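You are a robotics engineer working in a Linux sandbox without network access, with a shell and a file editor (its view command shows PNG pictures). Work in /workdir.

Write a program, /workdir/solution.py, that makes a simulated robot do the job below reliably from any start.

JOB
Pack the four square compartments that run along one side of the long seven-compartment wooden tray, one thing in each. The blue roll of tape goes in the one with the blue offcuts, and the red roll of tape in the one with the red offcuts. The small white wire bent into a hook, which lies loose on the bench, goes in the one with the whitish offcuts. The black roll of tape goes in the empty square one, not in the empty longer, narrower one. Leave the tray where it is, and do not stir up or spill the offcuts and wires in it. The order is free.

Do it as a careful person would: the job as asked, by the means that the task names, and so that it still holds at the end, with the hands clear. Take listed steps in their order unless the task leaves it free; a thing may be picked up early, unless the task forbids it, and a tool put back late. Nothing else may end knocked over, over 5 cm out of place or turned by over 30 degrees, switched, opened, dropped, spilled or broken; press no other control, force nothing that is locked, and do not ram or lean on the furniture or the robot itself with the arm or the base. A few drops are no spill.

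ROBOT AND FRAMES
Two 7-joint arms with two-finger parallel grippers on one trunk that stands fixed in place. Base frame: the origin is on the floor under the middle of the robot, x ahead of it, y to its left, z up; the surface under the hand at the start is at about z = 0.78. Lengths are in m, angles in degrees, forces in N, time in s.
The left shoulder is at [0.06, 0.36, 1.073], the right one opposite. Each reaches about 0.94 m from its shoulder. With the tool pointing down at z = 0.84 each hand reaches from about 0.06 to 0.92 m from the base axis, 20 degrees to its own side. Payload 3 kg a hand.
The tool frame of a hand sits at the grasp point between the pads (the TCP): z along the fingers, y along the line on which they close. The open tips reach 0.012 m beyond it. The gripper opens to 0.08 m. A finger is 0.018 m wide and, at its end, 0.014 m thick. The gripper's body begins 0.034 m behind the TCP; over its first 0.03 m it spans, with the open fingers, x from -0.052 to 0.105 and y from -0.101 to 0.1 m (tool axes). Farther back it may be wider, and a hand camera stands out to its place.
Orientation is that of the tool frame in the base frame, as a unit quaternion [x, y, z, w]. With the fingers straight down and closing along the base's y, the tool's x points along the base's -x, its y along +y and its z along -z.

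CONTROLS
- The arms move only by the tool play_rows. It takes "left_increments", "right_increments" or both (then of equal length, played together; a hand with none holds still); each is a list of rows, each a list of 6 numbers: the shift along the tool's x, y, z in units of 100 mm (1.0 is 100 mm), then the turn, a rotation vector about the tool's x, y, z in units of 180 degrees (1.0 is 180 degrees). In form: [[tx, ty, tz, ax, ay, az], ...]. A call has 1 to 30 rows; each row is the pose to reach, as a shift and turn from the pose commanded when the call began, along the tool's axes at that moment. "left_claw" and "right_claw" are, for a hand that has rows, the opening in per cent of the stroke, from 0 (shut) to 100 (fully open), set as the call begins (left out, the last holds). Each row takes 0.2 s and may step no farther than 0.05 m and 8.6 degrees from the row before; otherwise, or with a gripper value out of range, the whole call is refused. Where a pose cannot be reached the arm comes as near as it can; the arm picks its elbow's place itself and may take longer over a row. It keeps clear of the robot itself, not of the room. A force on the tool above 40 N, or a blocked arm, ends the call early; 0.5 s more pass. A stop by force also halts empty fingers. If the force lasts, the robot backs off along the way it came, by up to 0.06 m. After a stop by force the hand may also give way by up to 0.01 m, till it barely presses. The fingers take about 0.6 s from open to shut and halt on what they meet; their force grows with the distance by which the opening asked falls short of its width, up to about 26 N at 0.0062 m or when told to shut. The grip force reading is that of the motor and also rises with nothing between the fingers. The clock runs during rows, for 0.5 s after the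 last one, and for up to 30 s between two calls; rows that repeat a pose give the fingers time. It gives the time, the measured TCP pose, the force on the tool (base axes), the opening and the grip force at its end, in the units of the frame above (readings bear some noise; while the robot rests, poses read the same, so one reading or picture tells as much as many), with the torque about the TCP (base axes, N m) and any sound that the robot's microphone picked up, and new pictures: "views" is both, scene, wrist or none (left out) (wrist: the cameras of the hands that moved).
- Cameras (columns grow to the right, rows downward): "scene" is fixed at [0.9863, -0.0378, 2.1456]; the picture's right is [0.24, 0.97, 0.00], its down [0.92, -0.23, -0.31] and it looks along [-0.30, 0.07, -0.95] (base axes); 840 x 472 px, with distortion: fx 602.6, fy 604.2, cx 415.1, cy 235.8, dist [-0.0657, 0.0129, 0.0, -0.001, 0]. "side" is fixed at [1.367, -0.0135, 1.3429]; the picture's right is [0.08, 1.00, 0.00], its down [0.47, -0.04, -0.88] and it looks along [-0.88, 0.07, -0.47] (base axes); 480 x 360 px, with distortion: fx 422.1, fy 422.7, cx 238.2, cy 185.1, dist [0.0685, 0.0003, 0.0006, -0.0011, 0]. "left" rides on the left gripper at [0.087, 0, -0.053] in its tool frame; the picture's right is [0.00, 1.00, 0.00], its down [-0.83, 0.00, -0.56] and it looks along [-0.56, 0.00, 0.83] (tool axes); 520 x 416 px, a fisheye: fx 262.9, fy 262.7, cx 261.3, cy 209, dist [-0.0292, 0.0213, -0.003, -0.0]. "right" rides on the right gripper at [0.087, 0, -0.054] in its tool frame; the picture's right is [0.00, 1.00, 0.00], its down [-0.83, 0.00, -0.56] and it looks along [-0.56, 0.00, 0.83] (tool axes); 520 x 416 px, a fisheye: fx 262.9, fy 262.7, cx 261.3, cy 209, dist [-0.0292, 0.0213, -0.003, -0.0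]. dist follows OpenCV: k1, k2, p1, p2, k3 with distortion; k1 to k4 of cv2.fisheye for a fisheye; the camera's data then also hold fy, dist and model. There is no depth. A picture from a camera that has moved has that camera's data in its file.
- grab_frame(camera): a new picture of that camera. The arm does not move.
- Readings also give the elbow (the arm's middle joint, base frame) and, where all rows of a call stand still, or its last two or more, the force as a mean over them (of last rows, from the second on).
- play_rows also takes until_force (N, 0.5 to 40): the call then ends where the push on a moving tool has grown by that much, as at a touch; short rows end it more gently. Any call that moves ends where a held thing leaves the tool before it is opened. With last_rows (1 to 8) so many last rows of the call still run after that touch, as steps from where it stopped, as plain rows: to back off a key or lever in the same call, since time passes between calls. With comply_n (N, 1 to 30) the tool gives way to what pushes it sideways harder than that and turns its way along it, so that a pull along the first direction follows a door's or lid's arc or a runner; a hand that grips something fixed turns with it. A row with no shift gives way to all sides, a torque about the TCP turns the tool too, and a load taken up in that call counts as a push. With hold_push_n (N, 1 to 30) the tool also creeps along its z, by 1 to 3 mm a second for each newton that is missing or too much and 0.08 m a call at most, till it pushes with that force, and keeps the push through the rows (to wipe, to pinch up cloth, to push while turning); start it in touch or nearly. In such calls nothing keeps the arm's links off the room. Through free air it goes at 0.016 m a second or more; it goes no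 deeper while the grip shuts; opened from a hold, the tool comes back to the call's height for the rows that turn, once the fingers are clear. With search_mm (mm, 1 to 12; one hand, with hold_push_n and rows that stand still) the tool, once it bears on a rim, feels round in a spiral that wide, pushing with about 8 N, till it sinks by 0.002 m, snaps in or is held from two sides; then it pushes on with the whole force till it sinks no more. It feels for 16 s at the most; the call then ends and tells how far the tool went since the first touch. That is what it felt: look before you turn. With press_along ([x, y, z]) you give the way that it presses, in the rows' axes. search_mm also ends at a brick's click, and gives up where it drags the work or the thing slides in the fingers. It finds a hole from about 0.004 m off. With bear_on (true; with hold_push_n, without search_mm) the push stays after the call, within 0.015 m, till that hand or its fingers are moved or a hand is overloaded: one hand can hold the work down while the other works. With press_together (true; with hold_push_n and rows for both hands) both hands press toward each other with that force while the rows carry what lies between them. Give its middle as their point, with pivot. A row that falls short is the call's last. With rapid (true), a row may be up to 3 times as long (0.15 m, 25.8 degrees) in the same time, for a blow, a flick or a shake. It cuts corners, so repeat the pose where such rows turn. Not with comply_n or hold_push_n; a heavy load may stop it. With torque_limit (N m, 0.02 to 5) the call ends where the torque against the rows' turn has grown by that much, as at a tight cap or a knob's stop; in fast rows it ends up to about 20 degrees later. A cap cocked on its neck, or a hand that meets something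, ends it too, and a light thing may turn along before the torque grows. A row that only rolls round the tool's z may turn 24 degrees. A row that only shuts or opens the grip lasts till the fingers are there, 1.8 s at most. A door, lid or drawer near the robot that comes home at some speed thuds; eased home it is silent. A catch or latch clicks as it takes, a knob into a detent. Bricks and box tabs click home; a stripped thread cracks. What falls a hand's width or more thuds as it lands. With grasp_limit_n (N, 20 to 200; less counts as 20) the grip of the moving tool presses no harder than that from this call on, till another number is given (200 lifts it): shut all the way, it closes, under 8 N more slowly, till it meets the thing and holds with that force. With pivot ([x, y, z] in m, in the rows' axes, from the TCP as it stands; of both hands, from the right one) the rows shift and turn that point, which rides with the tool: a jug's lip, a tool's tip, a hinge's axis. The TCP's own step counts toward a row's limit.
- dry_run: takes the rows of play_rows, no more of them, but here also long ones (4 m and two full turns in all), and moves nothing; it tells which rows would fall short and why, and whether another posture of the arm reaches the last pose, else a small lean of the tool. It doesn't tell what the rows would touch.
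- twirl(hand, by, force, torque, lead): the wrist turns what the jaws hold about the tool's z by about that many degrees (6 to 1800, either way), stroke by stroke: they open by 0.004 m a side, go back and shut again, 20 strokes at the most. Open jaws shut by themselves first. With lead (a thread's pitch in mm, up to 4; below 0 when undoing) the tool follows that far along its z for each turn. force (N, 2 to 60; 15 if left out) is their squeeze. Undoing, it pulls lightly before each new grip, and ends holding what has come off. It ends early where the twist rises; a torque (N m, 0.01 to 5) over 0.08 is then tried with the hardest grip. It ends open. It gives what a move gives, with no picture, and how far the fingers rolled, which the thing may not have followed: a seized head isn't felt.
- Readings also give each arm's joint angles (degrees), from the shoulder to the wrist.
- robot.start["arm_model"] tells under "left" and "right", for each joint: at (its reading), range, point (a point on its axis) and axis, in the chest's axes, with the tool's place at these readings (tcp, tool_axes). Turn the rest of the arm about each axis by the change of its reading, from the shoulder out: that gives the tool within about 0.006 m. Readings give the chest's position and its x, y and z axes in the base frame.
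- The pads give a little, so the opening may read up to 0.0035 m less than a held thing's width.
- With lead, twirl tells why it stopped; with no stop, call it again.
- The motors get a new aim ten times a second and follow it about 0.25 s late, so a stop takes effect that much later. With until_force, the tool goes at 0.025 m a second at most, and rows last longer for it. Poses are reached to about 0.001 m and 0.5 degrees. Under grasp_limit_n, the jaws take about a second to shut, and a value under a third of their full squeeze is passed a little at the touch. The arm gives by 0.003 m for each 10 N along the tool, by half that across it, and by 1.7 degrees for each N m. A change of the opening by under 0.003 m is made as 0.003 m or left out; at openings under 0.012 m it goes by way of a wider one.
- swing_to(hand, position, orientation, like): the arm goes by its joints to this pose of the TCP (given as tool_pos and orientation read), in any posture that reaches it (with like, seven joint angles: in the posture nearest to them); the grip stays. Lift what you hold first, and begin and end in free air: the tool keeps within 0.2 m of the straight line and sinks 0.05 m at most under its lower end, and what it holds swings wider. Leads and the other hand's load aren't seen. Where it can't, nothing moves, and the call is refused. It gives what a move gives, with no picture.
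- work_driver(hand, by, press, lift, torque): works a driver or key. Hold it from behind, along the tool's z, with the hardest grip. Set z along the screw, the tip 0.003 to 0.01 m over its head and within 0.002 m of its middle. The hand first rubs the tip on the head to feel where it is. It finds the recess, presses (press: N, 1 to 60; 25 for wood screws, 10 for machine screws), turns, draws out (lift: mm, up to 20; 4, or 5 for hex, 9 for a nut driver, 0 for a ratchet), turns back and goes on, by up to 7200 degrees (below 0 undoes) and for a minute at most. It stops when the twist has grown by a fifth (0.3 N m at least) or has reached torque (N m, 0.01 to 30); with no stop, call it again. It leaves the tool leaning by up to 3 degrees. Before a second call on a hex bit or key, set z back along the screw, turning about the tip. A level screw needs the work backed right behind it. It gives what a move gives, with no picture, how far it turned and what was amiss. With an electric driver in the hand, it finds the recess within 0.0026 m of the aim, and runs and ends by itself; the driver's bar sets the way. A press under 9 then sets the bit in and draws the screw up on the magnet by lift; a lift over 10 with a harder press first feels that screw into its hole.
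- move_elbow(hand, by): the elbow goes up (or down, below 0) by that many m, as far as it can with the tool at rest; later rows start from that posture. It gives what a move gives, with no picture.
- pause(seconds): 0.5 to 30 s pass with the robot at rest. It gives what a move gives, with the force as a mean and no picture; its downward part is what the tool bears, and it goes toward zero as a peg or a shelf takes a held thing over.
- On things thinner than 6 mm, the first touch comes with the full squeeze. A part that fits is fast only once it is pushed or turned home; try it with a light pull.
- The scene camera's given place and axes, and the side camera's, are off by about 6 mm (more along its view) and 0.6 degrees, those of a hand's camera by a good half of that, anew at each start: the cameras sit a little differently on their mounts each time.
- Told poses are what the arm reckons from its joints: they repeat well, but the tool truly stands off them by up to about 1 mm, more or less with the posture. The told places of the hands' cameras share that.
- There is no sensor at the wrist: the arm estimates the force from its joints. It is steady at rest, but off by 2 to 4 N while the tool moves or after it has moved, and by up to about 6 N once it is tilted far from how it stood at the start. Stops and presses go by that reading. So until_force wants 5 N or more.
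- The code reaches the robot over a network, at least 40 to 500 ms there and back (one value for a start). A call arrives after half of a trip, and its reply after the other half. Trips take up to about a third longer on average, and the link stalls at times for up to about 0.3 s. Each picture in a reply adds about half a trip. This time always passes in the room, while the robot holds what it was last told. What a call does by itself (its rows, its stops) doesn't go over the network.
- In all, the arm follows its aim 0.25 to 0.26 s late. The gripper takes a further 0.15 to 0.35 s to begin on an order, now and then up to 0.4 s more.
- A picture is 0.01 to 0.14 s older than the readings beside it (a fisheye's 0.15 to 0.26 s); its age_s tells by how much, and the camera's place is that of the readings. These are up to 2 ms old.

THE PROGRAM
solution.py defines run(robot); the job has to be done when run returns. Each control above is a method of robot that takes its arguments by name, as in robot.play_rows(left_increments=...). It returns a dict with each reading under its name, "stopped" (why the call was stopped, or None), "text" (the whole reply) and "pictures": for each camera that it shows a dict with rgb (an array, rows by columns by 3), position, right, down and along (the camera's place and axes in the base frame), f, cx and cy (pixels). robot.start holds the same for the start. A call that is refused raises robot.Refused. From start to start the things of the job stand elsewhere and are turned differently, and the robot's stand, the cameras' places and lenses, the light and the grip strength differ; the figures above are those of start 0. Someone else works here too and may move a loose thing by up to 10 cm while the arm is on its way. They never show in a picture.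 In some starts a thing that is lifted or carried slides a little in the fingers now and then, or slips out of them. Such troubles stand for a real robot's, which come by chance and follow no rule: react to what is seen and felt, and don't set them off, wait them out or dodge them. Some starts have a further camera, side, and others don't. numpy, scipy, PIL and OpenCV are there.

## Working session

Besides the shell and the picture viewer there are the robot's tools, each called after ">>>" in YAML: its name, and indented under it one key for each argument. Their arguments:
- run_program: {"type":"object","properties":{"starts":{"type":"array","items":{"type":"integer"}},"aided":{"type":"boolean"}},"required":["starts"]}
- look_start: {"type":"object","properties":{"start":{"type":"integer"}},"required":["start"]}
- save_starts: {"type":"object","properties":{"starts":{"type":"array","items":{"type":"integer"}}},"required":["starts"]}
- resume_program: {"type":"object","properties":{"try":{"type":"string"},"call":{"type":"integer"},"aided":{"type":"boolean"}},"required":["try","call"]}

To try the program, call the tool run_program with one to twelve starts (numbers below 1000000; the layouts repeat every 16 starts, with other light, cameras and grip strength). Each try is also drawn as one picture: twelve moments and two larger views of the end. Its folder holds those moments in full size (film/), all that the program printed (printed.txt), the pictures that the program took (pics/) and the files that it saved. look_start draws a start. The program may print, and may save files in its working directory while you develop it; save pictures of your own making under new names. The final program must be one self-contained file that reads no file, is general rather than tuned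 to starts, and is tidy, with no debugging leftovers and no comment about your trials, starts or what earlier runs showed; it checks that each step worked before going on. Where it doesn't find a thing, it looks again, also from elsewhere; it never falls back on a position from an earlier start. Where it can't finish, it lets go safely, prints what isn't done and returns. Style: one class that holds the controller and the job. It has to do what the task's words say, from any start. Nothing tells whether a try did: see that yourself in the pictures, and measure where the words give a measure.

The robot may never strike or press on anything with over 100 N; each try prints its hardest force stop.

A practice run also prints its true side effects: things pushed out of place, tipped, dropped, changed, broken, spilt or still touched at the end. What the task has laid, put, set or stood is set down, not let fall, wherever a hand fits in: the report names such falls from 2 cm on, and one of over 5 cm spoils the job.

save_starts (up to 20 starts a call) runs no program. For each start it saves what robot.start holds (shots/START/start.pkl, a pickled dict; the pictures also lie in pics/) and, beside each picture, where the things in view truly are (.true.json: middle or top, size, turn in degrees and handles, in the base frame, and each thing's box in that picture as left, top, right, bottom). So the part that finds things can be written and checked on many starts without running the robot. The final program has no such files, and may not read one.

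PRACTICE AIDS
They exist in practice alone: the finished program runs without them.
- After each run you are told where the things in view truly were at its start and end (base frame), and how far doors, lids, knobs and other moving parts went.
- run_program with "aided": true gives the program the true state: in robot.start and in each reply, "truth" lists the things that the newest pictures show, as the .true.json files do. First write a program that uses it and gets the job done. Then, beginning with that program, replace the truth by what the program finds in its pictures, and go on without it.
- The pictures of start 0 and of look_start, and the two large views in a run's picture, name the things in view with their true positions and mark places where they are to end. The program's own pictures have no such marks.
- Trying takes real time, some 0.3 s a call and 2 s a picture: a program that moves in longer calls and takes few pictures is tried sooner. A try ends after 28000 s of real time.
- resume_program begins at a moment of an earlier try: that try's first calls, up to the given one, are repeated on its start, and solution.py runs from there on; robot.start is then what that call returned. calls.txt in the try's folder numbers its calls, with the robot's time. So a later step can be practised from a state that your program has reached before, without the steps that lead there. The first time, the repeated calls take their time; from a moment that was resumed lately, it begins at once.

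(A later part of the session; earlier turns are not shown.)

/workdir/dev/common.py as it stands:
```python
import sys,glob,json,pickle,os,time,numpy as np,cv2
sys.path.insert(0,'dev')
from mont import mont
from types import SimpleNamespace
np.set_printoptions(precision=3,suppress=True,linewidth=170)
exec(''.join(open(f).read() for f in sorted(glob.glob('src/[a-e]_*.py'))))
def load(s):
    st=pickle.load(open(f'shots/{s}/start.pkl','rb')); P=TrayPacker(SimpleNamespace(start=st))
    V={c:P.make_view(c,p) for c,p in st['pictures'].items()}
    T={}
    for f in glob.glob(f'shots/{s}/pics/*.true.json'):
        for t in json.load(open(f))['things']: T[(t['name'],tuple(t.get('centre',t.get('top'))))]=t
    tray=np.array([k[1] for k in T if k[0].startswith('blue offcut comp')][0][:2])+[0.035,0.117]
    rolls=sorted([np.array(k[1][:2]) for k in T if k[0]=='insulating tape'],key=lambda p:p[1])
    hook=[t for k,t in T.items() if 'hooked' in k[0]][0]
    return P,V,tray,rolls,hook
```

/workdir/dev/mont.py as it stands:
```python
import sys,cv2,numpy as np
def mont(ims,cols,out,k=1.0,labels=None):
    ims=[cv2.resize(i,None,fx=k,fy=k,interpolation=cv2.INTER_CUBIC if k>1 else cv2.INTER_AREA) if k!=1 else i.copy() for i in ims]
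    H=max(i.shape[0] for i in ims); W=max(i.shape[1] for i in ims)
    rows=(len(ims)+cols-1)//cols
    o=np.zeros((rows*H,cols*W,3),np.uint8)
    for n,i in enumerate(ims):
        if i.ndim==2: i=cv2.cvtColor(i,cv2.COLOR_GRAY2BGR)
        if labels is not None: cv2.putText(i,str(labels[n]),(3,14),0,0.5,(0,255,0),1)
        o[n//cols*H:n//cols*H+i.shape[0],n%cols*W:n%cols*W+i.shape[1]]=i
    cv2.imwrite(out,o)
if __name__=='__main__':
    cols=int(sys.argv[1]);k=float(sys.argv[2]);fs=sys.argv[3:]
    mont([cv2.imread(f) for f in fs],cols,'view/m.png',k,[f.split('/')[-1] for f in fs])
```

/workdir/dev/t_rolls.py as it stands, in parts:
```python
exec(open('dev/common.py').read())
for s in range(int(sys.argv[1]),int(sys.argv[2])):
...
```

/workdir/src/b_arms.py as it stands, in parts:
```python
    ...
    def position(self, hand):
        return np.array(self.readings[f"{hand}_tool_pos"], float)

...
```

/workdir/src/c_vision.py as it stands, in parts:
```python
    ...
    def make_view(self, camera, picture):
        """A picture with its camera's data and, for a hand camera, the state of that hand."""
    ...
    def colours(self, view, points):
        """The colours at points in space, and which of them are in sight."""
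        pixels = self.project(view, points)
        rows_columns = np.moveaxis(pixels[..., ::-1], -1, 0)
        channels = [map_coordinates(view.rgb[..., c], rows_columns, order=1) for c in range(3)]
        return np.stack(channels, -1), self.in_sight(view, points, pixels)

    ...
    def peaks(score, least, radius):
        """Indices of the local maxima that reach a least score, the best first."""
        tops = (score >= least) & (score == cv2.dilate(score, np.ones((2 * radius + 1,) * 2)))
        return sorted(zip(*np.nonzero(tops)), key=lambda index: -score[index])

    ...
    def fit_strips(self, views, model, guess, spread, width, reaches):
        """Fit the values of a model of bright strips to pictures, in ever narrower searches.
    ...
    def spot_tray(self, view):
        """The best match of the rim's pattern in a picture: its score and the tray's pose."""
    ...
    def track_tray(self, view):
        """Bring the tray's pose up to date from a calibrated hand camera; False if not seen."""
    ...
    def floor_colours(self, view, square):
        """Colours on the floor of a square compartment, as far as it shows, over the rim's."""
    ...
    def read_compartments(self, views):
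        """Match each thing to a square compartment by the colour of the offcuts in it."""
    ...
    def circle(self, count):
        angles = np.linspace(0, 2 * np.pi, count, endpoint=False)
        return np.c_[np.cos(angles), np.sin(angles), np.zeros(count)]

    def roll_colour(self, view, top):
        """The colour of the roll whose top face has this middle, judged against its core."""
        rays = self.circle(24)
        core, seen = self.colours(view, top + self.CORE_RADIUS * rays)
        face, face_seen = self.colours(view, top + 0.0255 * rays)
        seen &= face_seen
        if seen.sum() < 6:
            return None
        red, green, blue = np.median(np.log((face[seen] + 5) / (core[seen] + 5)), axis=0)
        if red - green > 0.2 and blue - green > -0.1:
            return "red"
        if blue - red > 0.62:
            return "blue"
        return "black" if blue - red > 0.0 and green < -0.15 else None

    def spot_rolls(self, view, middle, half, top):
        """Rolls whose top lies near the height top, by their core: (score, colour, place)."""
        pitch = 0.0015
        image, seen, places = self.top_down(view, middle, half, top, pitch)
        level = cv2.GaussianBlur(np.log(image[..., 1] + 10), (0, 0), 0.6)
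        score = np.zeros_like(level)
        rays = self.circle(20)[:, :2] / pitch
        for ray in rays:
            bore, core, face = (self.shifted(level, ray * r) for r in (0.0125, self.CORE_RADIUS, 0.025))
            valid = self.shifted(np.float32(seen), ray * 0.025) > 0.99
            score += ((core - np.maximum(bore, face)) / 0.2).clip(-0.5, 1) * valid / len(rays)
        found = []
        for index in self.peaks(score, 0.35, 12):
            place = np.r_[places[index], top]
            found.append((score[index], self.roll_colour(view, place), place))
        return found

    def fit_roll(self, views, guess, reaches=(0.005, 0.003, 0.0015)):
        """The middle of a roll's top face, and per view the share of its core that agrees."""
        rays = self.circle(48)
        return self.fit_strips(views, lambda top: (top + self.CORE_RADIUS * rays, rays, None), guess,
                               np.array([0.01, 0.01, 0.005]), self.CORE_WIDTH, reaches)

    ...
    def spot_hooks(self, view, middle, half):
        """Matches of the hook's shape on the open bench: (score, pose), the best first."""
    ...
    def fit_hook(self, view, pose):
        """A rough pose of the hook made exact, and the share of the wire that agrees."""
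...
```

View /workdir/start0/pics/000_scene.png

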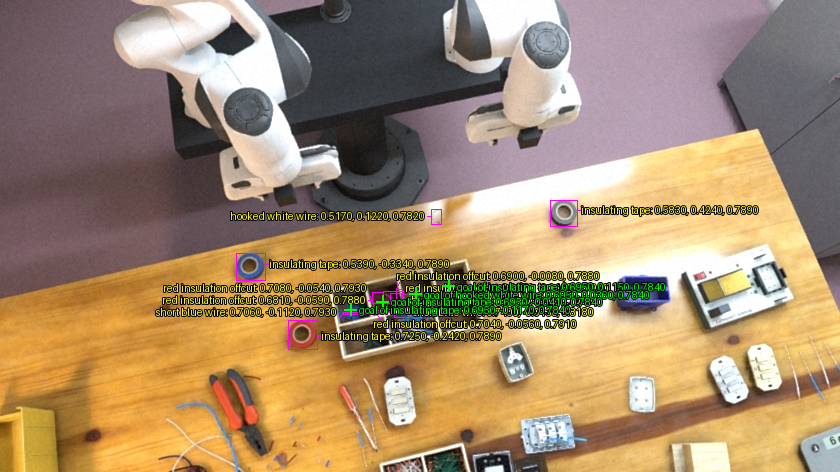

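```bash
cd /workdir && python3 - <<'EOF'
import re
s=open('src/c_vision.py').read()
s=s.replace("score += ((core - np.maximum(bore, face)) / 0.2).clip(-0.5, 1) * valid / len(rays)",
"score += np.tanh((core - np.maximum(bore, face)) / 0.25).clip(-0.5) * valid / len(rays)")
open('src/c_vision.py','w').write(s)
s=open('dev/common.py').read()
s=s.replace("    hook=[t","    if s%16 in (2,6): rolls[0],rolls[1]=rolls[1],rolls[0]\n    hook=[t")
open('dev/common.py','w').write(s)
EOF
cat > dev/t_col.py <<'EOF'
exec(open('dev/common.py').read())
rows=[];crops=[];lab=[]
for s in range(56):
    P,V,tray,rolls,hook=load(s)
    for c,v in V.items():
        for i,r in enumerate(rolls):
            f=P.spot_rolls(v,r,(0.04,0.04),0.799)
            if not f or np.linalg.norm(f[0][2][:2]-r)>0.03: continue
            top=f[0][2]; rays=P.circle(24)
            core,seen=P.colours(v,top+P.CORE_RADIUS*rays); face,s2=P.colours(v,top+0.0255*rays); seen&=s2
            if seen.sum()<6: continue
            rows.append((s,list(V).index(c),i,f[0][0],np.linalg.norm(top-v.position),*np.median(core[seen],0),*np.median(face[seen],0),['scene','side','left','right'].index(c)))
np.save('dev/col.npy',np.array(rows))
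EOF
python3 dev/t_col.py; python3 - <<'EOF'
import numpy as np, cv2
R=np.load('/workdir/dev/col.npy')
ims=[]
def plot(x,y,xr,yr,title,sel):
    im=np.full((420,420,3),255,np.uint8)
    for t in np.arange(-3,3,0.5):
        u=int((t-xr[0])/(xr[1]-xr[0])*420); v=int(420-(t-yr[0])/(yr[1]-yr[0])*420)
        cv2.line(im,(u,0),(u,420),(200,200,200) if t else (120,120,120)); cv2.line(im,(0,v),(420,v),(200,200,200) if t else (120,120,120))
    for a,b,r in zip(x[sel],y[sel],R[sel]):
        cv2.circle(im,(int((a-xr[0])/(xr[1]-xr[0])*420),int(420-(b-yr[0])/(yr[1]-yr[0])*420)),3 if r[3]>0.6 else 1,[(255,0,0),(0,0,255),(0,0,0)][int(r[2])],1 if r[4]>0.5 else -1)
    cv2.putText(im,title,(5,15),0,0.5,(0,128,0)); return im
core=R[:,5:8];face=R[:,8:11]
L=np.log((face+5)/(core+5)); F=np.log(face+5)
for name,A in (('rel',L),('abs',F)):
  for c,sel in (('scene',R[:,11]==0),('side',R[:,11]==1),('wrist',R[:,11]>=2)):
    ims.append(plot(A[:,0]-A[:,1],A[:,2]-A[:,1],(-1,1.5),(-1,1.5),f'{name} {c} x=r-g y=b-g',sel))
cv2.imwrite('/workdir/view/m.png',np.vstack([np.hstack(ims[:3]),np.hstack(ims[3:])]))
EOF
```

```text
(no output)
```

View /workdir/view/m.png

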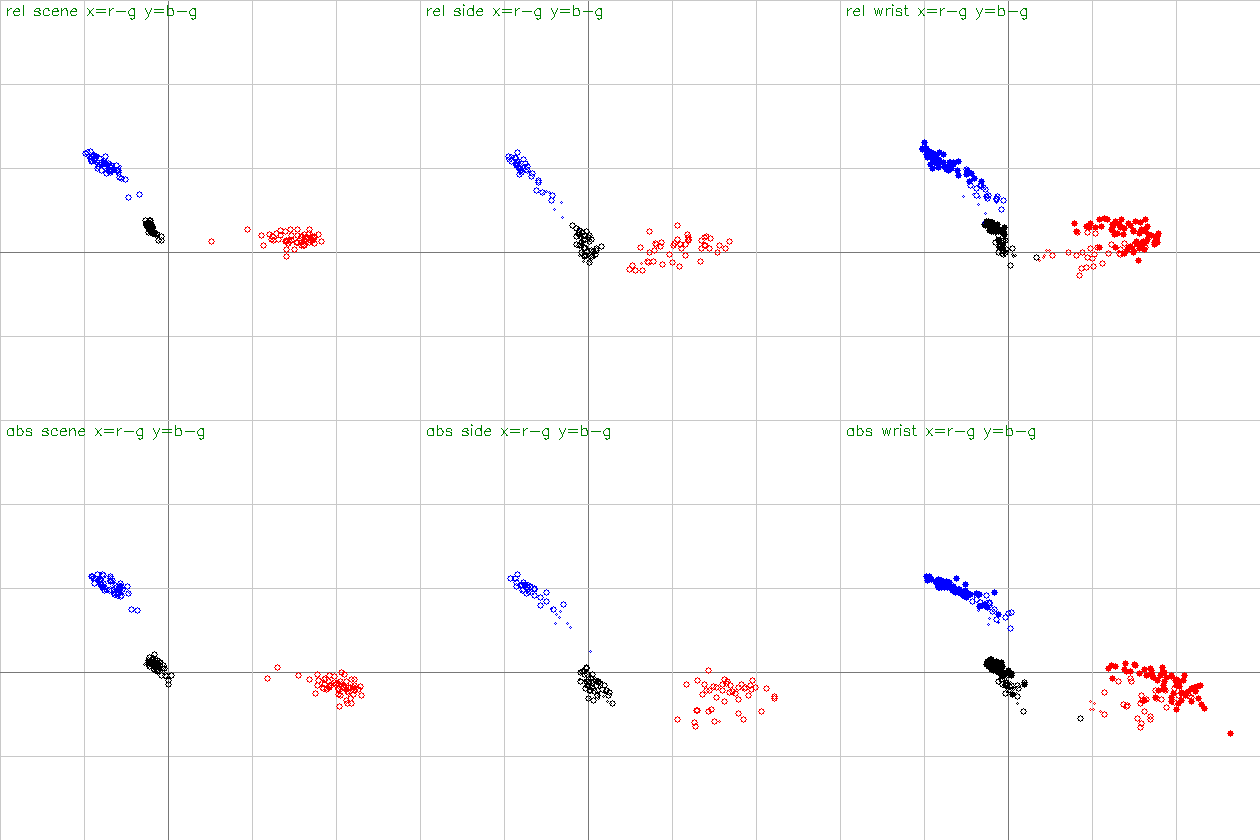

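```bash
cd /workdir && python3 - <<'EOF'
s=open('src/c_vision.py').read()
a=s.index("    def roll_colour("); b=s.index("    def spot_rolls(")
s=s[:a]+'''    def roll_colour(self, view, top):
        """The colour of the roll whose top face has this middle; None if it is no tape's."""
        face, seen = self.colours(view, top + 0.0255 * self.circle(24))
        if seen.sum() < 6:
            return None
        red, green, blue = np.log(np.median(face[seen], axis=0) + 5)
        if blue - green > 0.22:
            return "blue"
        if red - green > 0.45 and blue - green > -0.4:
            return "red"
        return "black" if red - green < 0.25 and blue - green > -0.25 else None

'''+s[b:]
s=s.replace("self.peaks(score, 0.35, 12)","self.peaks(score, 0.4, 12)")
open('src/c_vision.py','w').write(s)
EOF
cat > dev/t_rolls.py <<'EOF'
exec(open('dev/common.py').read())
for s in range(int(sys.argv[1]),int(sys.argv[2])):
    P,V,tray,rolls,hook=load(s); t0=time.time(); o=f'{s:3d}'
    for c,v in V.items():
        f=P.spot_rolls(v,np.array([0.6,0]),(0.35,0.62),0.799)
        o+=f' | {c[:2]}'
        for sc,col,pl in f[:6]:
            if col is None: continue
            d=[np.linalg.norm(pl[:2]-r) for r in rolls]; i=int(np.argmin(d))
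            if d[i]<0.03: o+=f' {"BRK"[i]}{sc*100:.0f}'+('' if col==['blue','red','black'][i] else '!!'+col)
            else: o+=f' (x:{(col or "-")[:3]}:{sc:.2f})'
    print(o,flush=True)
EOF
cat > dev/t_hook.py <<'EOF'
exec(open('dev/common.py').read())
for s in range(int(sys.argv[1]),int(sys.argv[2])):
    P,V,tray,rolls,hook=load(s); t0=time.time(); o=f'{s:3d}'
    P.tray[:2]=tray; hc=np.array(hook['centre'][:2])
    for c,v in V.items():
        if c=='side': continue
        f=P.spot_hooks(v,np.array([0.6,0.1]),(0.22,0.4))
        o+=f' | {c[:2]}'
        for sc,pl in f[:4]:
            d=np.linalg.norm(pl[:2]-hc)
            o+=f' H{sc*100:.0f}({d*1000:.0f},{(pl[2]-hook["yaw"])%360:.0f},{pl[3]:.0f})' if d<0.03 else f' x{sc*100:.0f}'
    print(o,round(time.time()-t0,1),flush=True)
EOF
(python3 dev/t_rolls.py 0 56 > view/r1.txt &  python3 dev/t_hook.py 0 32 > view/r2.txt; wait); cat view/r1.txt view/r2.txt
```

```text
  0 | sc R98 B91 K82 | ri R98 B90 K71 | le K97 | si R99 K89 B86
  1 | sc R99 K96 B93 (x:bla:0.43) | ri R97 B91 K78 | le K99 R98 B43 | si K94 R72
  2 | sc R98 B94 K87 | ri R97 B90 | le K94 B50 | si K99 R97 B89
  3 | sc R99 K98 B94 (x:bla:0.53) (x:bla:0.46) | ri R99 K93 B92 | le R99 K99 B80 | si K95
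  4 | sc R99 K98 B91 (x:bla:0.51) | ri R97 B76 | le K98 | si R95 B89 K61
  5 | sc R98 B91 (x:bla:0.48) (x:bla:0.45) (x:bla:0.41) | ri R98 B85 | le B60 | si K98
  6 | sc R99 B93 K90 | ri R97 B92 | le K98 B90 | si R85 B75
  7 | sc R99 K92 B92 | ri B90 R80 | le R98 K93 | si K99 R84 B63
  8 | sc R99 B92 K70 (x:bla:0.42) | ri R97 B90 | le K96 R93 | si R97 B89 K61
  9 | sc R99 B90 K67 | ri R95 B84 | le R94 K40 | si K96
 10 | sc R99 B93 (x:bla:0.46) (x:bla:0.44) | ri R99 K96 B91 | le K99 R98 | si R89 B88 K68
 11 | sc B92 K90 R84 (x:bla:0.46) | ri R99 K94 B90 | le K99 R91 | si K96 R64
 12 | sc R98 B92 K78 (x:bla:0.44) | ri R95 B94 | le R95 K93 | si K98
 13 | sc B92 K85 R67 | ri R88 B75 | le K99 R98 | si B93 R84 K75
 14 | sc R95 B90 K45 | ri R99 B82 | le R97 K94 | si K98
 15 | sc R99 B94 K94 (x:bla:0.44) | ri R98 K97 B94 | le K99 R86 B63 | si K96
 16 | sc R98 B93 K76 (x:bla:0.41) | ri R98 B92 | le K98 B50 R45 | si R99 B88 K44
 17 | sc R99 K97 B92 | ri R98 K95 B92 | le K97 R86 | si R88 B85 K44
 18 | sc K89 | ri R98 B88 | le K94 B83 | si R91 B65 K41
 19 | sc R99 K98 B93 (x:bla:0.54) (x:bla:0.50) | ri K98 R93 B93 | le K97 R87 | si R97 B90 (x:bla:0.66)
 20 | sc R97 B91 K86 | ri R99 B92 | le K99 R40 | si R91 B87 (x:bla:0.55)
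 21 | sc R99 K95 B90 (x:bla:0.53) (x:bla:0.43) | ri R98 B90 | le K46 | si R99 B93 K92 (x:bla:0.41)
 22 | sc R99 K92 B70 | ri R99 B87 K55 | le K98 B73 R49 | si R98 B47
 23 | sc R98 B93 K92 (x:bla:0.41) | ri R98 B73 | le R99 K93 | si K99 R98 B71
 24 | sc R99 B94 K92 (x:bla:0.42) | ri R98 B90 | le K98 R85 | si K99
 25 | sc R98 B77 K50 (x:bla:0.42) | ri R98 B84 | le K94 R93 | si B90 R69 K45
 26 | sc R99 B93 K90 | ri B91 R91 | le R97 K94 | si R99 B92 K89 (x:bla:0.46)
 27 | sc R95 B93 K81 | ri R99 K92 B90 | le R98 K96 B64 | si R89 B84 (x:bla:0.44)
 28 | sc R98 B88 K74 | ri R95 B92 (x:bla:0.43) | le R98 B64 K44 | si R98 B92 K68
 29 | sc R97 B70 | ri R85 B82 | le R98 K98 | si K99 R96
 30 | sc R99 B92 (x:bla:0.43) | ri R99 B91 | le R96 K96 | si K97 R55
 31 | sc R99 B94 (x:bla:0.47) (x:bla:0.42) | ri R99 K93 B91 | le K97 R90 | si K96
 32 | sc R98 B91 | ri R98 B91 | le K99 | si R91 B89 K57
 33 | sc R99 B58 | ri R96 B92 | le K98 R97 | si B86 R83
 34 | sc R99 B92 K84 (x:bla:0.41) | ri R99 K96 B92 | le K95 R88 B76 | si R97 B76 K60
 35 | sc R99 K96 B92 | ri R98 K98 B92 | le K99 R96 B75 | si K97 R73
 36 | sc R99 B93 K90 | ri R98 B74 K47 | le K98 R59 B40 | si R79 B76 K60
 37 | sc R99 B93 K92 (x:bla:0.50) (x:bla:0.47) | ri R99 B87 | le B75 | si K99 R64
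 38 | sc R99 K96 B57 | ri R96 B87 K49 | le K98 B61 | si K96 B56
 39 | sc B92 K88 R78 (x:bla:0.44) | ri R84 B69 K56 | le R98 K93 | si K97 R74
 40 | sc R99 B93 K90 (x:bla:0.44) | ri R98 B91 | le K98 R95 | si K99 R60
 41 | sc R98 K91 B88 (x:bla:0.44) | ri R97 B72 K56 | le R97 K95 | si B92 R83 K70
 42 | sc R98 B91 K45 | ri R98 K93 B90 | le K98 R98 | si R92 B91 K61
 43 | sc R99 K95 B90 | ri R98 B83 K74 | le K98 R90 | si R97 B91 K78
 44 | sc R99 B94 K82 | ri R97 B92 | le R98 K98 | si R71 B50
 45 | sc R99 K97 B89 (x:bla:0.43) | ri R82 B50 | le K99 R98 | si K98 R75
 46 | sc R99 K60 B46 | ri R98 B90 | le R98 K92 | si R92 B91 K43
 47 | sc R99 K97 B92 (x:bla:0.46) | ri R99 K96 B92 | le K98 R75 | si R99 B93 K81
 48 | sc R99 B94 (x:bla:0.47) | ri R98 B91 | le K98 B83 | si R93 B41
 49 | sc R99 B92 K70 (x:bla:0.54) (x:bla:0.42) | ri R99 K97 B90 | le K99 R97 B79 | si R96 B93 K61
 50 | sc K97 R95 B89 (x:bla:0.44) | ri R99 B85 (x:bla:0.42) | le K97 R80 B79 | si R99 B91 K60
 51 | sc R99 K97 B93 | ri R92 B87 K63 | le K94 R92 | si R98 B89 K79
 52 | sc R99 K95 B91 | ri R98 K83 B77 | le K99 R45 | si K95
 53 | sc R98 K92 B91 (x:bla:0.50) (x:bla:0.45) | ri R99 B94 | le K81 B42 | si R96 B90 K41
 54 | sc K98 R98 B91 (x:bla:0.44) | ri R97 B87 | le K98 B43 | si K96
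 55 | sc R94 B89 K62 | ri R89 B85 | le R98 K94 | si B88 R71 K46
  0 | sc x55 x54 x36 | ri H71(5,7,1) x55 x50 | le H92(6,357,1) x58 1.3
  1 | sc H86(9,8,1) x57 x56 x49 | ri x56 H35(9,338,-1) | le H91(6,338,-1) x55 x53 1.3
  2 | sc H82(11,6,1) x54 x54 x40 | ri x56 x44 H39(8,6,1) | le H83(6,336,-1) x56 1.3
  3 | sc H93(7,359,1) x57 x56 x55 | ri H81(4,9,1) x59 x54 x51 | le H93(9,359,1) x55 x55 1.2
  4 | sc H94(23,4,1) x68 x65 x55 | ri x53 H49(14,354,1) | le H89(1,4,1) x52 1.2
  5 | sc H92(7,356,1) x58 x57 x57 | ri H61(6,356,1) x58 | le H91(4,6,1) x42 1.1
  6 | sc H91(18,3,1) x64 x63 x60 | ri x58 H57(13,333,-1) x51 | le H94(5,3,1) x56 1.2
  7 | sc H89(4,342,-1) x60 x54 x48 | ri H49(10,2,1) x39 | le H90(4,12,1) x57 x57 1.3
  8 | sc H87(5,356,1) x57 x46 x45 | ri x60 H39(3,336,-1) | le H86(1,356,1) x55 x53 1.2
  9 | sc H83(7,9,1) x57 x55 x49 | ri x56 | le H78(9,359,1) x44 1.2
 10 | sc H73(5,1,1) x56 x53 | ri x58 x58 H49(7,321,-1) | le H88(3,1,1) x58 x56 1.2
 11 | sc H80(11,6,1) x59 x56 | ri H65(2,6,1) x57 x57 x57 | le H93(7,6,1) x57 x57 1.3
 12 | sc H83(14,0,1) x58 x53 x49 | ri H86(7,0,1) x58 | le H85(5,0,1) x54 x48 1.2
 13 | sc x44 x41 x39 x37 | ri x56 H38(16,338,-1) | le H92(13,338,-1) x59 x59 1.3
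 14 | sc H66(17,358,1) x60 x56 x49 | ri H84(2,338,-1) x60 | le H91(2,358,1) x58 x57 1.3
 15 | sc H90(5,6,1) x57 x56 x55 | ri H83(15,336,-1) x64 x59 | le H91(9,6,1) x56 x55 x39 1.3
 16 | sc H88(11,337,-1) x56 x51 x44 | ri x57 H46(9,357,1) | le H93(3,357,1) x55 1.3
 17 | sc H88(11,358,1) x60 x57 x54 | ri x58 x58 x57 H49(8,8,1) | le H82(5,358,1) x52 x39 x39 1.4
 18 | sc x71 x52 x52 x52 | ri x58 H48(13,336,-1) | le H82(2,356,1) x57 1.3
 19 | sc H93(12,9,1) x59 x58 x58 | ri H79(1,359,1) x58 x57 | le H81(4,9,1) x57 x50 x38 1.3
 20 | sc H72(8,4,1) x55 x53 x46 | ri H69(4,4,1) x56 x42 x40 | le H94(1,4,1) x58 1.3
 21 | sc H90(9,6,1) x56 x55 x49 | ri H72(8,336,-1) x58 | le H81(8,336,-1) x39 1.3
 22 | sc H88(13,3,1) x57 x56 x55 | ri H80(1,3,1) x57 x57 | le H88(4,3,1) x55 x43 1.3
 23 | sc H88(11,342,-1) x59 x53 x53 | ri H81(4,2,1) x59 x39 | le H94(3,2,1) x55 x55 1.3
 24 | sc H90(7,356,1) x56 x56 x41 | ri x57 H49(6,346,-1) | le H92(5,356,1) x57 x57 x48 1.3
 25 | sc H85(12,359,1) x58 x56 x45 | ri H84(4,359,1) x57 x53 | le H80(1,359,1) x50 x46 1.3
 26 | sc H78(13,1,1) x58 x57 x55 | ri x46 | le x58 x54 1.2
 27 | sc x68 x58 x49 x44 | ri x59 x52 H45(11,336,-1) | le H91(4,6,1) x55 x55 1.3
 28 | sc H79(10,0,1) x58 x51 x45 | ri x54 x44 H36(11,340,-1) | le H91(6,0,1) x56 x46 1.2
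 29 | sc H80(11,358,1) x57 x57 x49 | ri x48 H37(17,338,-1) | le H91(4,358,1) x60 x58 x58 1.3
 30 | sc H89(6,358,1) x57 x52 x45 | ri H79(4,358,1) x57 x41 | le H90(4,358,1) x59 x57 1.3
 31 | sc H94(20,6,1) x58 x56 x56 | ri H84(11,336,-1) x59 x52 x51 | le H82(1,356,1) x57 x56 x41 1.2
```

```bash
cd /workdir && grep -n "def roll_colour" -A12 src/c_vision.py | head -20; cat > dev/t_snaps.py <<'EOF'
exec(open('dev/common.py').read())
S=pickle.load(open('runs/004_start0/snaps.pkl','rb'))
P,V,tray,rolls,hook=load(0)
def mk(d):
    P.readings.update({k:v for k,v in d['state'].items()}); return P.make_view(d['cam'],d['pic'])
print([(i,d['tag'],d['cam'][0]) for i,d in enumerate(S)])
for hand in ('right','left'):
    views=[mk(d) for d in S if d['tag']=='cal' and d['cam']==hand]
    t0=time.time()
    sc,pose=P.spot_tray(views[1])
    vals,sh=P.fit_strips(views,P.rim_model,np.r_[pose,np.zeros(6)],np.r_[0.02,0.02,0.003,3,P.MOUNT_SPREAD],P.WALL_WIDTH,(0.014,0.008,0.004,0.002))
    print(hand,sc,vals[:4],vals[4:]*1000,np.round(sh,2),time.time()-t0)
    P.tray=vals[:4];P.mounts[hand]=vals[4:]
    for sq in P.SQUARES:
        red,green,blue=np.vstack([P.floor_colours(v,sq) for v in views]).T
        print(len(red),np.array([np.mean(blue > 2 * red), np.mean((red > 1.8 * green) & (blue > green)),np.mean((np.abs(np.log(blue / red)) < 0.25) & (green > 0.15))]),np.median(red),np.median(green),np.median(blue))
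    P.read_compartments(views); print(P.goals)
X=np.load('dev/cal004.npy'); print(X[4:10]*1000,X[14:20]*1000)
for i,d in enumerate(S):
    if d['cam'] not in P.SIDE: continue
    v=mk(d); tr=d['state']['truth']; h=d['cam']; p=P.position(h)
    if d['tag'] in('roll_far','roll_near','spread','held','held_over','held_in','placed'):
        t=min([t for t in tr if t['name']=='insulating tape'],key=lambda t:np.linalg.norm(np.array(t['centre'])-p))
        top=np.array(t['centre'])+[0,0,0.0095]
        f=P.spot_rolls(v,p[:2],(0.1,0.1),top[2])
        o=f'{i} {d["tag"]} {p} tilt {t.get("tilt")} '+str([(round(float(a),2),b,((c-top)*1000).round(1).tolist()) for a,b,c in f])
        r,sh=P.fit_roll([v],top+[0.002,-0.002,0])
        print(o,(r-top)*1000,sh)
    if d['tag'].startswith('hook'):
        t=[t for t in tr if 'hooked' in t['name']][0]
        f=P.spot_hooks(v,p[:2],(0.12,0.12))
        print(i,d['tag'],p,t['centre'],t['yaw'],[(round(float(a),2),b) for a,b in f[:3]], P.fit_hook(v,f[0][1]) if f else '')
    if d['tag'] in ('held_over','held_in','placed','cal'):
        old=P.tray.copy(); ok=P.track_tray(v); print('    track',ok,(P.tray-old)*1000); P.tray=old
EOF
python3 dev/t_snaps.py
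```

```text
235:    def roll_colour(self, view, top):
236-        """The colour of the roll whose top face has this middle; None if it is no tape's."""
237-        face, seen = self.colours(view, top + 0.0255 * self.circle(24))
238-        if seen.sum() < 6:
239-            return None
240-        red, green, blue = np.log(np.median(face[seen], axis=0) + 5)
241-        if blue - green > 0.22:
242-            return "blue"
243-        if red - green > 0.45 and blue - green > -0.4:
244-            return "red"
245-        return "black" if red - green < 0.25 and blue - green > -0.25 else None
246-
247-    def spot_rolls(self, view, middle, half, top):Traceback (most recent call last):
  File "/workdir/dev/t_snaps.py", line 6, in <module>
    print([(i,d['tag'],d['cam'][0]) for i,d in enumerate(S)])
                       ~~~~~~~~^^^
TypeError: 'NoneType' object is not subscriptable
```

```bash
cd /workdir && sed -i "s/^S=pickle.load(\(.*\))$/S=[d for d in pickle.load(\1) if d['cam']]/" dev/t_snaps.py && python3 dev/t_snaps.py
```

```text
[(0, 'park', 'l'), (1, 'cal', 'r'), (2, 'cal', 'r'), (3, 'cal', 'r'), (4, 'cal', 'r'), (5, 'cal', 'r'), (6, 'park', 'r'), (7, 'roll_far', 'r'), (8, 'roll_near', 'r'), (9, 'spread', 'r'), (10, 'held', 'r'), (11, 'held_over', 'r'), (12, 'held_in', 'r'), (13, 'placed', 'r'), (14, 'roll_far', 'r'), (15, 'roll_near', 'r'), (16, 'spread', 'r'), (17, 'held', 'r'), (18, 'held_over', 'r'), (19, 'held_in', 'r'), (20, 'placed', 'r'), (21, 'done', 'r'), (22, 'cal', 'l'), (23, 'cal', 'l'), (24, 'cal', 'l'), (25, 'cal', 'l'), (26, 'cal', 'l'), (27, 'park', 'l'), (28, 'roll_far', 'l'), (29, 'roll_near', 'l'), (30, 'spread', 'l'), (31, 'held', 'l'), (32, 'held_over', 'l'), (33, 'held_in', 'l'), (34, 'placed', 'l'), (35, 'x', 'l'), (36, 'hook_far', 'l'),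 (37, 'hook_near', 'l'), (38, 'hook_aim', 'l'), (39, 'hook_pinch', 'l'), (40, 'hook_held', 'l'), (41, 'hook_over', 'l'), (42, 'hook_in', 'l'), (43, 'placed', 'l'), (44, 'done', 'l')]
right 0.9016078 [ 0.73  -0.     0.842  0.058] [-2.495 -2.143 -2.21  -3.317 -2.725 -4.193] [0.96 0.96 1.   0.93 0.91] 0.7832074165344238
3477 [0.623 0.    0.041] 0.113759935 0.21818317 0.2824236
3319 [0.    0.516 0.068] 0.26694158 0.123728804 0.13591592
2326 [0.   0.   0.51] 0.27179855 0.24282789 0.21486512
955 [0.    0.    0.013] 0.19962898 0.143088 0.08655556
{'blue': array([-0.035, -0.117]), 'red': array([-0.035, -0.041]), 'hook': array([-0.035,  0.036]), 'black': array([-0.035,  0.115])}
left 0.64486194 [ 0.729 -0.001  0.842 -0.006] [-1.025 -2.202 11.612 -0.564  1.327 -0.135] [0.96 0.93 0.93 0.88 0.89] 0.7610218524932861
918 [0.218 0.    0.564] 0.18935162 0.201029 0.2413916
2225 [0.    0.392 0.022] 0.1935984 0.089362964 0.08452569
3320 [0.   0.   0.26] 0.28990805 0.24326384 0.19525898
3539 [0.    0.    0.006] 0.36888304 0.30245554 0.24275257Traceback (most recent call last):
  File "/workdir/dev/t_snaps.py", line 17, in <module>
    P.read_compartments(views); print(P.goals)
    ~~~~~~~~~~~~~~~~~~~^^^^^^^
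  File "<string>", line 342, in read_compartments
RuntimeError: the offcuts' colours are unclear
```

```bash
cd /workdir && cat > dev/t_floor.py <<'EOF'
exec(open('dev/common.py').read())
S=[d for d in pickle.load(open('runs/004_start0/snaps.pkl','rb')) if d['cam']]
P,V,tray,rolls,hook=load(0); P.tray=np.array([0.73,0,0.8422,0])
ims=[]
for d in S:
    if d['tag']!='cal': continue
    P.readings.update(d['state']); v=P.make_view(d['cam'],d['pic'])
    ims.append(cv2.cvtColor(d['pic']['rgb'],cv2.COLOR_RGB2BGR))
mont(ims,5,'view/m.png',0.7)
EOF
python3 dev/t_floor.py
```

```text
(no output)
```

View /workdir/view/m.png

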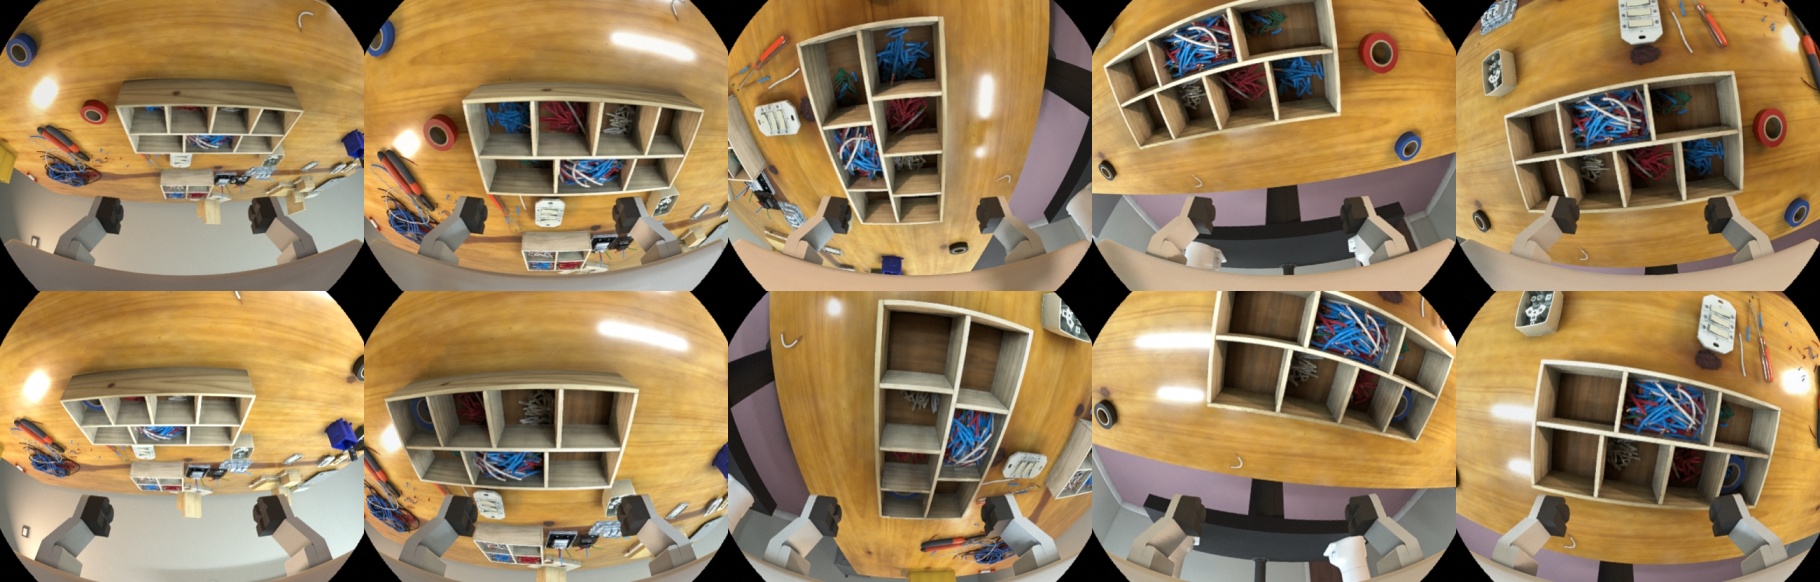

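```bash
cd /workdir && sed -i "s/    P.read_compartments(views); print(P.goals)/    if hand=='right': P.read_compartments(views)/; s/^print(\[(i.*$//" dev/t_snaps.py && python3 dev/t_snaps.py | tail -n +11
```

```text
[-2.516 -2.163 -2.244 -3.259 -2.668 -4.113] [-0.96  -2.202 11.569 -0.529  1.043  0.087]
    track True [  0.619   0.422   0.    228.75 ]
    track True [  0.355   0.26    0.    109.604]
    track True [ 0.397  0.567  0.    41.404]
    track True [ 0.514  0.461  0.    23.75 ]
    track True [ 0.44   0.404  0.    52.784]
7 roll_far [ 0.538 -0.334  0.92 ] tilt 0 [(0.93, 'blue', [-0.2, 0.6, 0.0])] [-0.88  -0.173  1.176] [np.float64(1.0)]
8 roll_near [ 0.538 -0.334  0.845] tilt 0 [(0.9, 'blue', [-0.2, 0.5, 0.0])] [-0.603  0.057  1.058] [np.float64(1.0)]
9 spread [ 0.538 -0.334  0.801] tilt 0 [] [ 1.418  0.169 -1.024] [np.float64(0.2708333333333333)]
10 held [ 0.538 -0.334  0.89 ] tilt 0 [] [ 1.529  0.393 -0.911] [np.float64(0.20833333333333334)]
11 held_over [ 0.694 -0.117  0.889] tilt 0 [(0.44, 'blue', [1.2, 0.7, 0.0])] [ 1.912  0.1   -1.248] [np.float64(0.2708333333333333)]
    track True [ 0.501  0.546  0.    66.12 ]
12 held_in [ 0.694 -0.117  0.825] tilt 0 [] [ 2.525 -5.193  0.976] [np.float64(0.08333333333333333)]
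    track False [0. 0. 0. 0.]
13 placed [ 0.694 -0.117  0.9  ] tilt 5 [(0.56, 'blue', [0.0, -0.1, 0.0])] [-1.57  -1.143  2.737] [np.float64(0.8541666666666666)]
    track True [  0.499   0.632   0.    117.067]
14 roll_far [ 0.724 -0.242  0.92 ] tilt 0 [(0.93, 'red', [-0.1, -0.7, 0.0])] [-0.231 -1.099  1.204] [np.float64(1.0)]
15 roll_near [ 0.725 -0.242  0.845] tilt 0 [(0.81, 'red', [0.0, 0.6, 0.0])] [-0.465 -0.833  1.308] [np.float64(0.9375)]
16 spread [ 0.724 -0.242  0.801] tilt 0 [(0.46, 'red', [-0.8, 0.9, 0.0])] [-0.417  0.121 -0.441] [np.float64(0.2708333333333333)]
17 held [ 0.724 -0.242  0.89 ] tilt 0 [] [-0.487  0.034 -0.375] [np.float64(0.25)]
18 held_over [ 0.694 -0.041  0.89 ] tilt 0 [(0.58, 'red', [0.7, -0.5, 0.0])] [ 0.307 -0.352 -0.364] [np.float64(0.2916666666666667)]
    track True [  0.613   0.775   0.    147.909]
19 held_in [ 0.695 -0.041  0.825] tilt 0 [] [-35.183  -2.856  30.322] [np.float64(0.125)]
    track False [0. 0. 0. 0.]
20 placed [ 0.694 -0.041  0.9  ] tilt 0 [] [-0.502  0.002  0.298] [np.float64(0.2916666666666667)]
    track True [  0.49    0.705   0.    103.848]
    track True [ 0.248 -0.022  0.    67.187]
    track True [ 0.015 -0.005  0.    57.571]
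    track True [  0.075  -0.128   0.    -14.967]
    track True [ -0.069   0.201   0.    -29.821]
    track True [  0.033   0.035   0.    -15.57 ]
28 roll_far [0.582 0.424 0.92 ] tilt 0 [(0.99, 'black', [-0.1, -1.2, 0.0])] [-0.761 -1.125  0.993] [np.float64(1.0)]
29 roll_near [0.583 0.423 0.845] tilt 0 [(0.99, 'black', [0.4, -0.2, 0.0])] [-0.766 -0.848  0.721] [np.float64(1.0)]
30 spread [0.583 0.423 0.801] tilt 0 [(0.47, 'black', [-0.8, -0.1, 0.0])] [-0.76  -0.202 -1.124] [np.float64(0.3125)]
31 held [0.582 0.424 0.89 ] tilt 0 [] [-1.168 -0.118 -0.639] [np.float64(0.3333333333333333)]
32 held_over [0.694 0.115 0.89 ] tilt 0 [(0.52, 'black', [-0.7, 0.6, 0.0])] [-1.203  0.304 -0.002] [np.float64(0.3333333333333333)]
    track True [ 0.018  0.45   0.    67.79 ]
33 held_in [0.695 0.114 0.826] tilt 0 [] [-23.356  -4.752  20.629] [np.float64(0.125)]
    track False [0. 0. 0. 0.]
34 placed [0.694 0.115 0.9  ] tilt 0 [(0.72, 'black', [-0.7, 0.3, 0.0])] [-0.96  -0.245  0.465] [np.float64(1.0)]
    track True [ 0.072  0.24   0.    -0.422]
36 hook_far [0.517 0.122 0.921] [0.517, 0.122, 0.782] -17.0 [(0.93, array([  0.516,   0.123, 340.   ,   1.   ]))] (array([  0.516,   0.123, 343.931,   1.   ]), np.float64(1.0))
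37 hook_near [0.517 0.121 0.87 ] [0.517, 0.122, 0.782] -17.0 [(0.93, array([  0.516,   0.123, 340.   ,   1.   ]))] (array([  0.516,   0.123, 343.8  ,   1.   ]), np.float64(0.9166666666666666))
38 hook_aim [0.507 0.114 0.87 ] [0.517, 0.122, 0.782] -17.0 [(0.93, array([  0.515,   0.123, 340.   ,   1.   ]))] (array([  0.516,   0.123, 343.398,   1.   ]), np.float64(1.0))
39 hook_pinch [0.508 0.114 0.793] [0.515, 0.119, 0.782] -14.0 [(0.35, array([  0.51 ,   0.128, 260.   ,  -1.   ]))] (array([  0.51 ,   0.129, 257.484,  -1.   ]), np.float64(0.25))
40 hook_held [0.507 0.114 0.88 ] [0.571, 0.055, 0.783] -31.0 [(0.82, array([  0.573,   0.063, 180.   ,  -1.   ]))] (array([  0.572,   0.062, 192.673,  -1.   ]), np.float64(0.8333333333333334))
41 hook_over [0.695 0.036 0.88 ] [0.57, 0.054, 0.782] -30.0 [] 
42 hook_in [0.695 0.036 0.813] [0.57, 0.054, 0.782] -30.0 [] 
43 placed [0.695 0.036 0.9  ] tilt 0 [(0.56, 'black', [-0.4, 1.1, 0.0])] [-1.008 -0.494  0.361] [np.float64(1.0)]
    track True [-0.057  0.237  0.    41.011]
```

```bash
cd /workdir && grep -n -i -E "spread|held|placed|release|insert|in t|rel" runs/004_start0/printed.txt | cut -c1-230 | head -50; echo; cat dev/exp4.py | head -60; echo; cut -c1-220 runs/005_start0/printed.txt | head -70
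```

```text
8:in t 31.0 p [0.5386, -0.3335, 0.801] q [0.0, 1.0, 0.0, -0.002] F [-0.8, 0.4, 1.6] gap 0.0 gf 20.0 stop None
9:spread t 36.7 p [0.5385, -0.3337, 0.801] q [0.001, 1.0, 0.0, -0.002] F [-0.7, 0.3, 1.8] gap 0.004 gf 0.1 stop None
16:release t 49.6 p [0.6943, -0.1168, 0.8247] q [0.001, 1.0, -0.001, -0.002] F [0.1, -0.9, -0.3] gap 0.0 gf 20.1 stop None
18:PLACED blue offcut comp [ 0.695 -0.117] {'name': 'insulating tape', 'centre': [0.693, -0.112, 0.799], 'size': [0.062, 0.062, 0.019], 'yaw': -176.0, 'tilt': 5, 'foot_top_z': [0.787, 0.812]}
20:in t 61.0 p [0.7242, -0.2416, 0.8008] q [-0.707, 0.708, -0.002, -0.001] F [0.3, 0.0, 0.6] gap 0.0 gf 20.5 stop None
21:spread t 66.7 p [0.7242, -0.2416, 0.8009] q [-0.707, 0.708, -0.001, 0.0] F [0.4, 0.0, 0.5] gap 0.0051 gf 0.0 stop None
28:release t 79.7 p [0.6945, -0.0412, 0.8248] q [-0.001, 1.0, 0.0, 0.0] F [0.5, -0.9, 1.1] gap 0.0 gf 18.6 stop None
30:PLACED red offcut comp [ 0.695 -0.041] {'name': 'insulating tape', 'centre': [0.698, -0.04, 0.889], 'size': [0.062, 0.062, 0.019], 'yaw': 77.0, 'tilt': 0, 'foot_top_z': [0.879, 0.898]}
37:in t 116.8 p [0.5833, 0.4234, 0.8015] q [0.001, 1.0, 0.0, 0.001] F [-1.0, -0.8, -1.6] gap 0.0 gf 20.5 stop None
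38:spread t 122.6 p [0.5832, 0.4234, 0.8015] q [0.002, 1.0, 0.0, 0.001] F [-0.9, -1.0, -1.5] gap 0.0044 gf 0.1 stop None
46:release t 138.1 p [0.6951, 0.1148, 0.8114] q [0.001, 1.0, 0.0, 0.001] F [0.3, 0.4, -1.5] gap 0.0 gf 20.4 stop None
48:PLACED empty [0.695 0.115] {'name': 'insulating tape', 'centre': [0.697, 0.115, 0.793], 'size': [0.062, 0.062, 0.019], 'yaw': 56.0, 'tilt': 0, 'foot_top_z': [0.784, 0.803]}
52:lift t 157.7 p [0.5068, 0.1137, 0.8796] q [0.247, 0.969, -0.001, -0.001] F [1.3, 0.7, -2.2] gap 0.0 gf 18.6 stop stopped in row 6 (left hand): the held thing left the tool; the commanded pose is now the measured one
58:release t 167.7 p [0.6948, 0.036, 0.8132] q [0.0, 1.0, -0.002, -0.002] F [0.7, -0.7, -2.2] gap 0.013 gf 0.2 stop None
60:PLACED [0.695 0.036] [{'name': 'hooked white wire', 'centre': [0.57, 0.054, 0.782], 'size': [0.039, 0.023, 0.005], 'yaw': -30.0, 'tilt': 180, 'foot_top_z': [0.779, 0.784]}]

def show(x,h,g):
    r=x.r.grab_frame(camera=h)
    for t in r['truth']:
        if 'centre' in t and abs(t['centre'][0]-g[0])<0.04 and abs(t['centre'][1]-g[1])<0.04: print('    ',t['name'],t['centre'],t['yaw'],t['tilt'],t['foot_top_z'])
def run(robot):
    x=X(robot); h='right'; g=[0.695,-0.041]
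    x.move(h,g+[0.84],down(0),step=0.01,tag='d'); show(x,h,g)
    for z in (0.830,0.825,0.820,0.816,0.812):
        x.move(h,g+[z],step=0.002,until_force=6,hold=0,tag='d'); 
    show(x,h,g)
    x.move(h,claw=0,hold=2,tag='rel'); show(x,h,g)
    x.move(h,g+[0.89],step=0.02,tag='out'); show(x,h,g)

d t 75.2 p [0.6949, -0.0407, 0.8401] q [-0.001, 1.0, 0.0, 0.0] F [-1.1, 0.7, 0.1] gap 0.0053 gf 0.1 stop None
     insulating tape [0.695, -0.04, 0.829] 94.0 0 [0.819, 0.838]
     short white wire [0.697, -0.024, 0.795] 34.0 150 [0.783, 0.808]
     red insulation offcut [0.708, -0.054, 0.793] 96.0 21 [0.783, 0.803]
     red insulation offcut [0.697, -0.016, 0.794] 21.0 39 [0.788, 0.799]
     red insulation offcut [0.704, -0.056, 0.791] 96.0 91 [0.782, 0.801]
     red insulation offcut [0.681, -0.059, 0.788] 122.0 154 [0.782, 0.794]
     red insulation offcut [0.69, -0.008, 0.788] 4.0 150 [0.783, 0.794]
d t 77.5 p [0.695, -0.0409, 0.8296] q [-0.001, 1.0, 0.0, 0.0] F [0.2, -0.4, 0.3] gap 0.0053 gf 0.1 stop None
d t 78.8 p [0.695, -0.041, 0.8244] q [-0.001, 1.0, 0.0, 0.0] F [-0.5, -0.2, 0.4] gap 0.0055 gf 0.1 stop None
d t 80.2 p [0.6955, -0.0409, 0.8214] q [-0.001, 1.0, 0.002, 0.001] F [-0.8, -0.1, 3.0] gap 0.0055 gf 0.1 stop None
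d t 81.8 p [0.6959, -0.0406, 0.8212] q [-0.002, 1.0, 0.004, 0.003] F [-0.3, 0.1, 0.0] gap 0.0055 gf 0.0 stop stopped in row 3 (right hand): the force on the tool changed by as much as was asked; the commanded pose now li
d t 83.2 p [0.6954, -0.041, 0.8206] q [-0.002, 1.0, -0.001, 0.002] F [0.0, -0.4, -0.9] gap 0.0055 gf 0.2 stop stopped in row 4 (right hand): the force on the tool changed by as much as was asked; the commanded pose now l
     insulating tape [0.695, -0.04, 0.809] 94.0 0 [0.8, 0.819]
     short white wire [0.695, -0.024, 0.796] 33.0 163 [0.791, 0.802]
     red insulation offcut [0.708, -0.054, 0.793] 97.0 21 [0.783, 0.802]
     red insulation offcut [0.704, -0.056, 0.791] 96.0 90 [0.782, 0.8]
     red insulation offcut [0.697, -0.017, 0.794] 24.0 37 [0.788, 0.8]
     red insulation offcut [0.681, -0.059, 0.788] 121.0 153 [0.782, 0.794]
     red insulation offcut [0.69, -0.008, 0.788] 4.0 149 [0.782, 0.794]
rel t 85.3 p [0.6954, -0.0409, 0.8209] q [-0.002, 1.0, -0.001, 0.002] F [0.1, -0.2, -0.6] gap 0.0 gf 17.8 stop None
     insulating tape [0.697, -0.04, 0.805] 79.0 12 [0.788, 0.821]
     short white wire [0.695, -0.025, 0.795] 35.0 149 [0.786, 0.805]
     red insulation offcut [0.702, -0.055, 0.791] 95.0 107 [0.781, 0.801]
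     red insulation offcut [0.706, -0.054, 0.791] 97.0 81 [0.78, 0.802]
     red insulation offcut [0.697, -0.017, 0.794] 24.0 38 [0.788, 0.799]
     red insulation offcut [0.681, -0.059, 0.788] 121.0 168 [0.783, 0.793]
     red insulation offcut [0.69, -0.008, 0.788] 4.0 149 [0.782, 0.794]
out t 87.3 p [0.6946, -0.0414, 0.8903] q [-0.002, 1.0, -0.001, 0.002] F [-0.2, -1.0, 0.6] gap 0.0 gf 17.5 stop None
     insulating tape [0.697, -0.04, 0.804] 79.0 12 [0.788, 0.821]
     red insulation offcut [0.708, -0.034, 0.8] 91.0 79 [0.793, 0.807]
     short white wire [0.695, -0.025, 0.795] 35.0 149 [0.786, 0.805]
     red insulation offcut [0.693, -0.04, 0.792] 34.0 83 [0.786, 0.797]
     red insulation offcut [0.696, -0.047, 0.792] 67.0 31 [0.783, 0.801]
     red insulation offcut [0.709, -0.026, 0.794] 26.0 106 [0.789, 0.799]
     red insulation offcut [0.697, -0.017, 0.794] 24.0 38 [0.788, 0.799]
```

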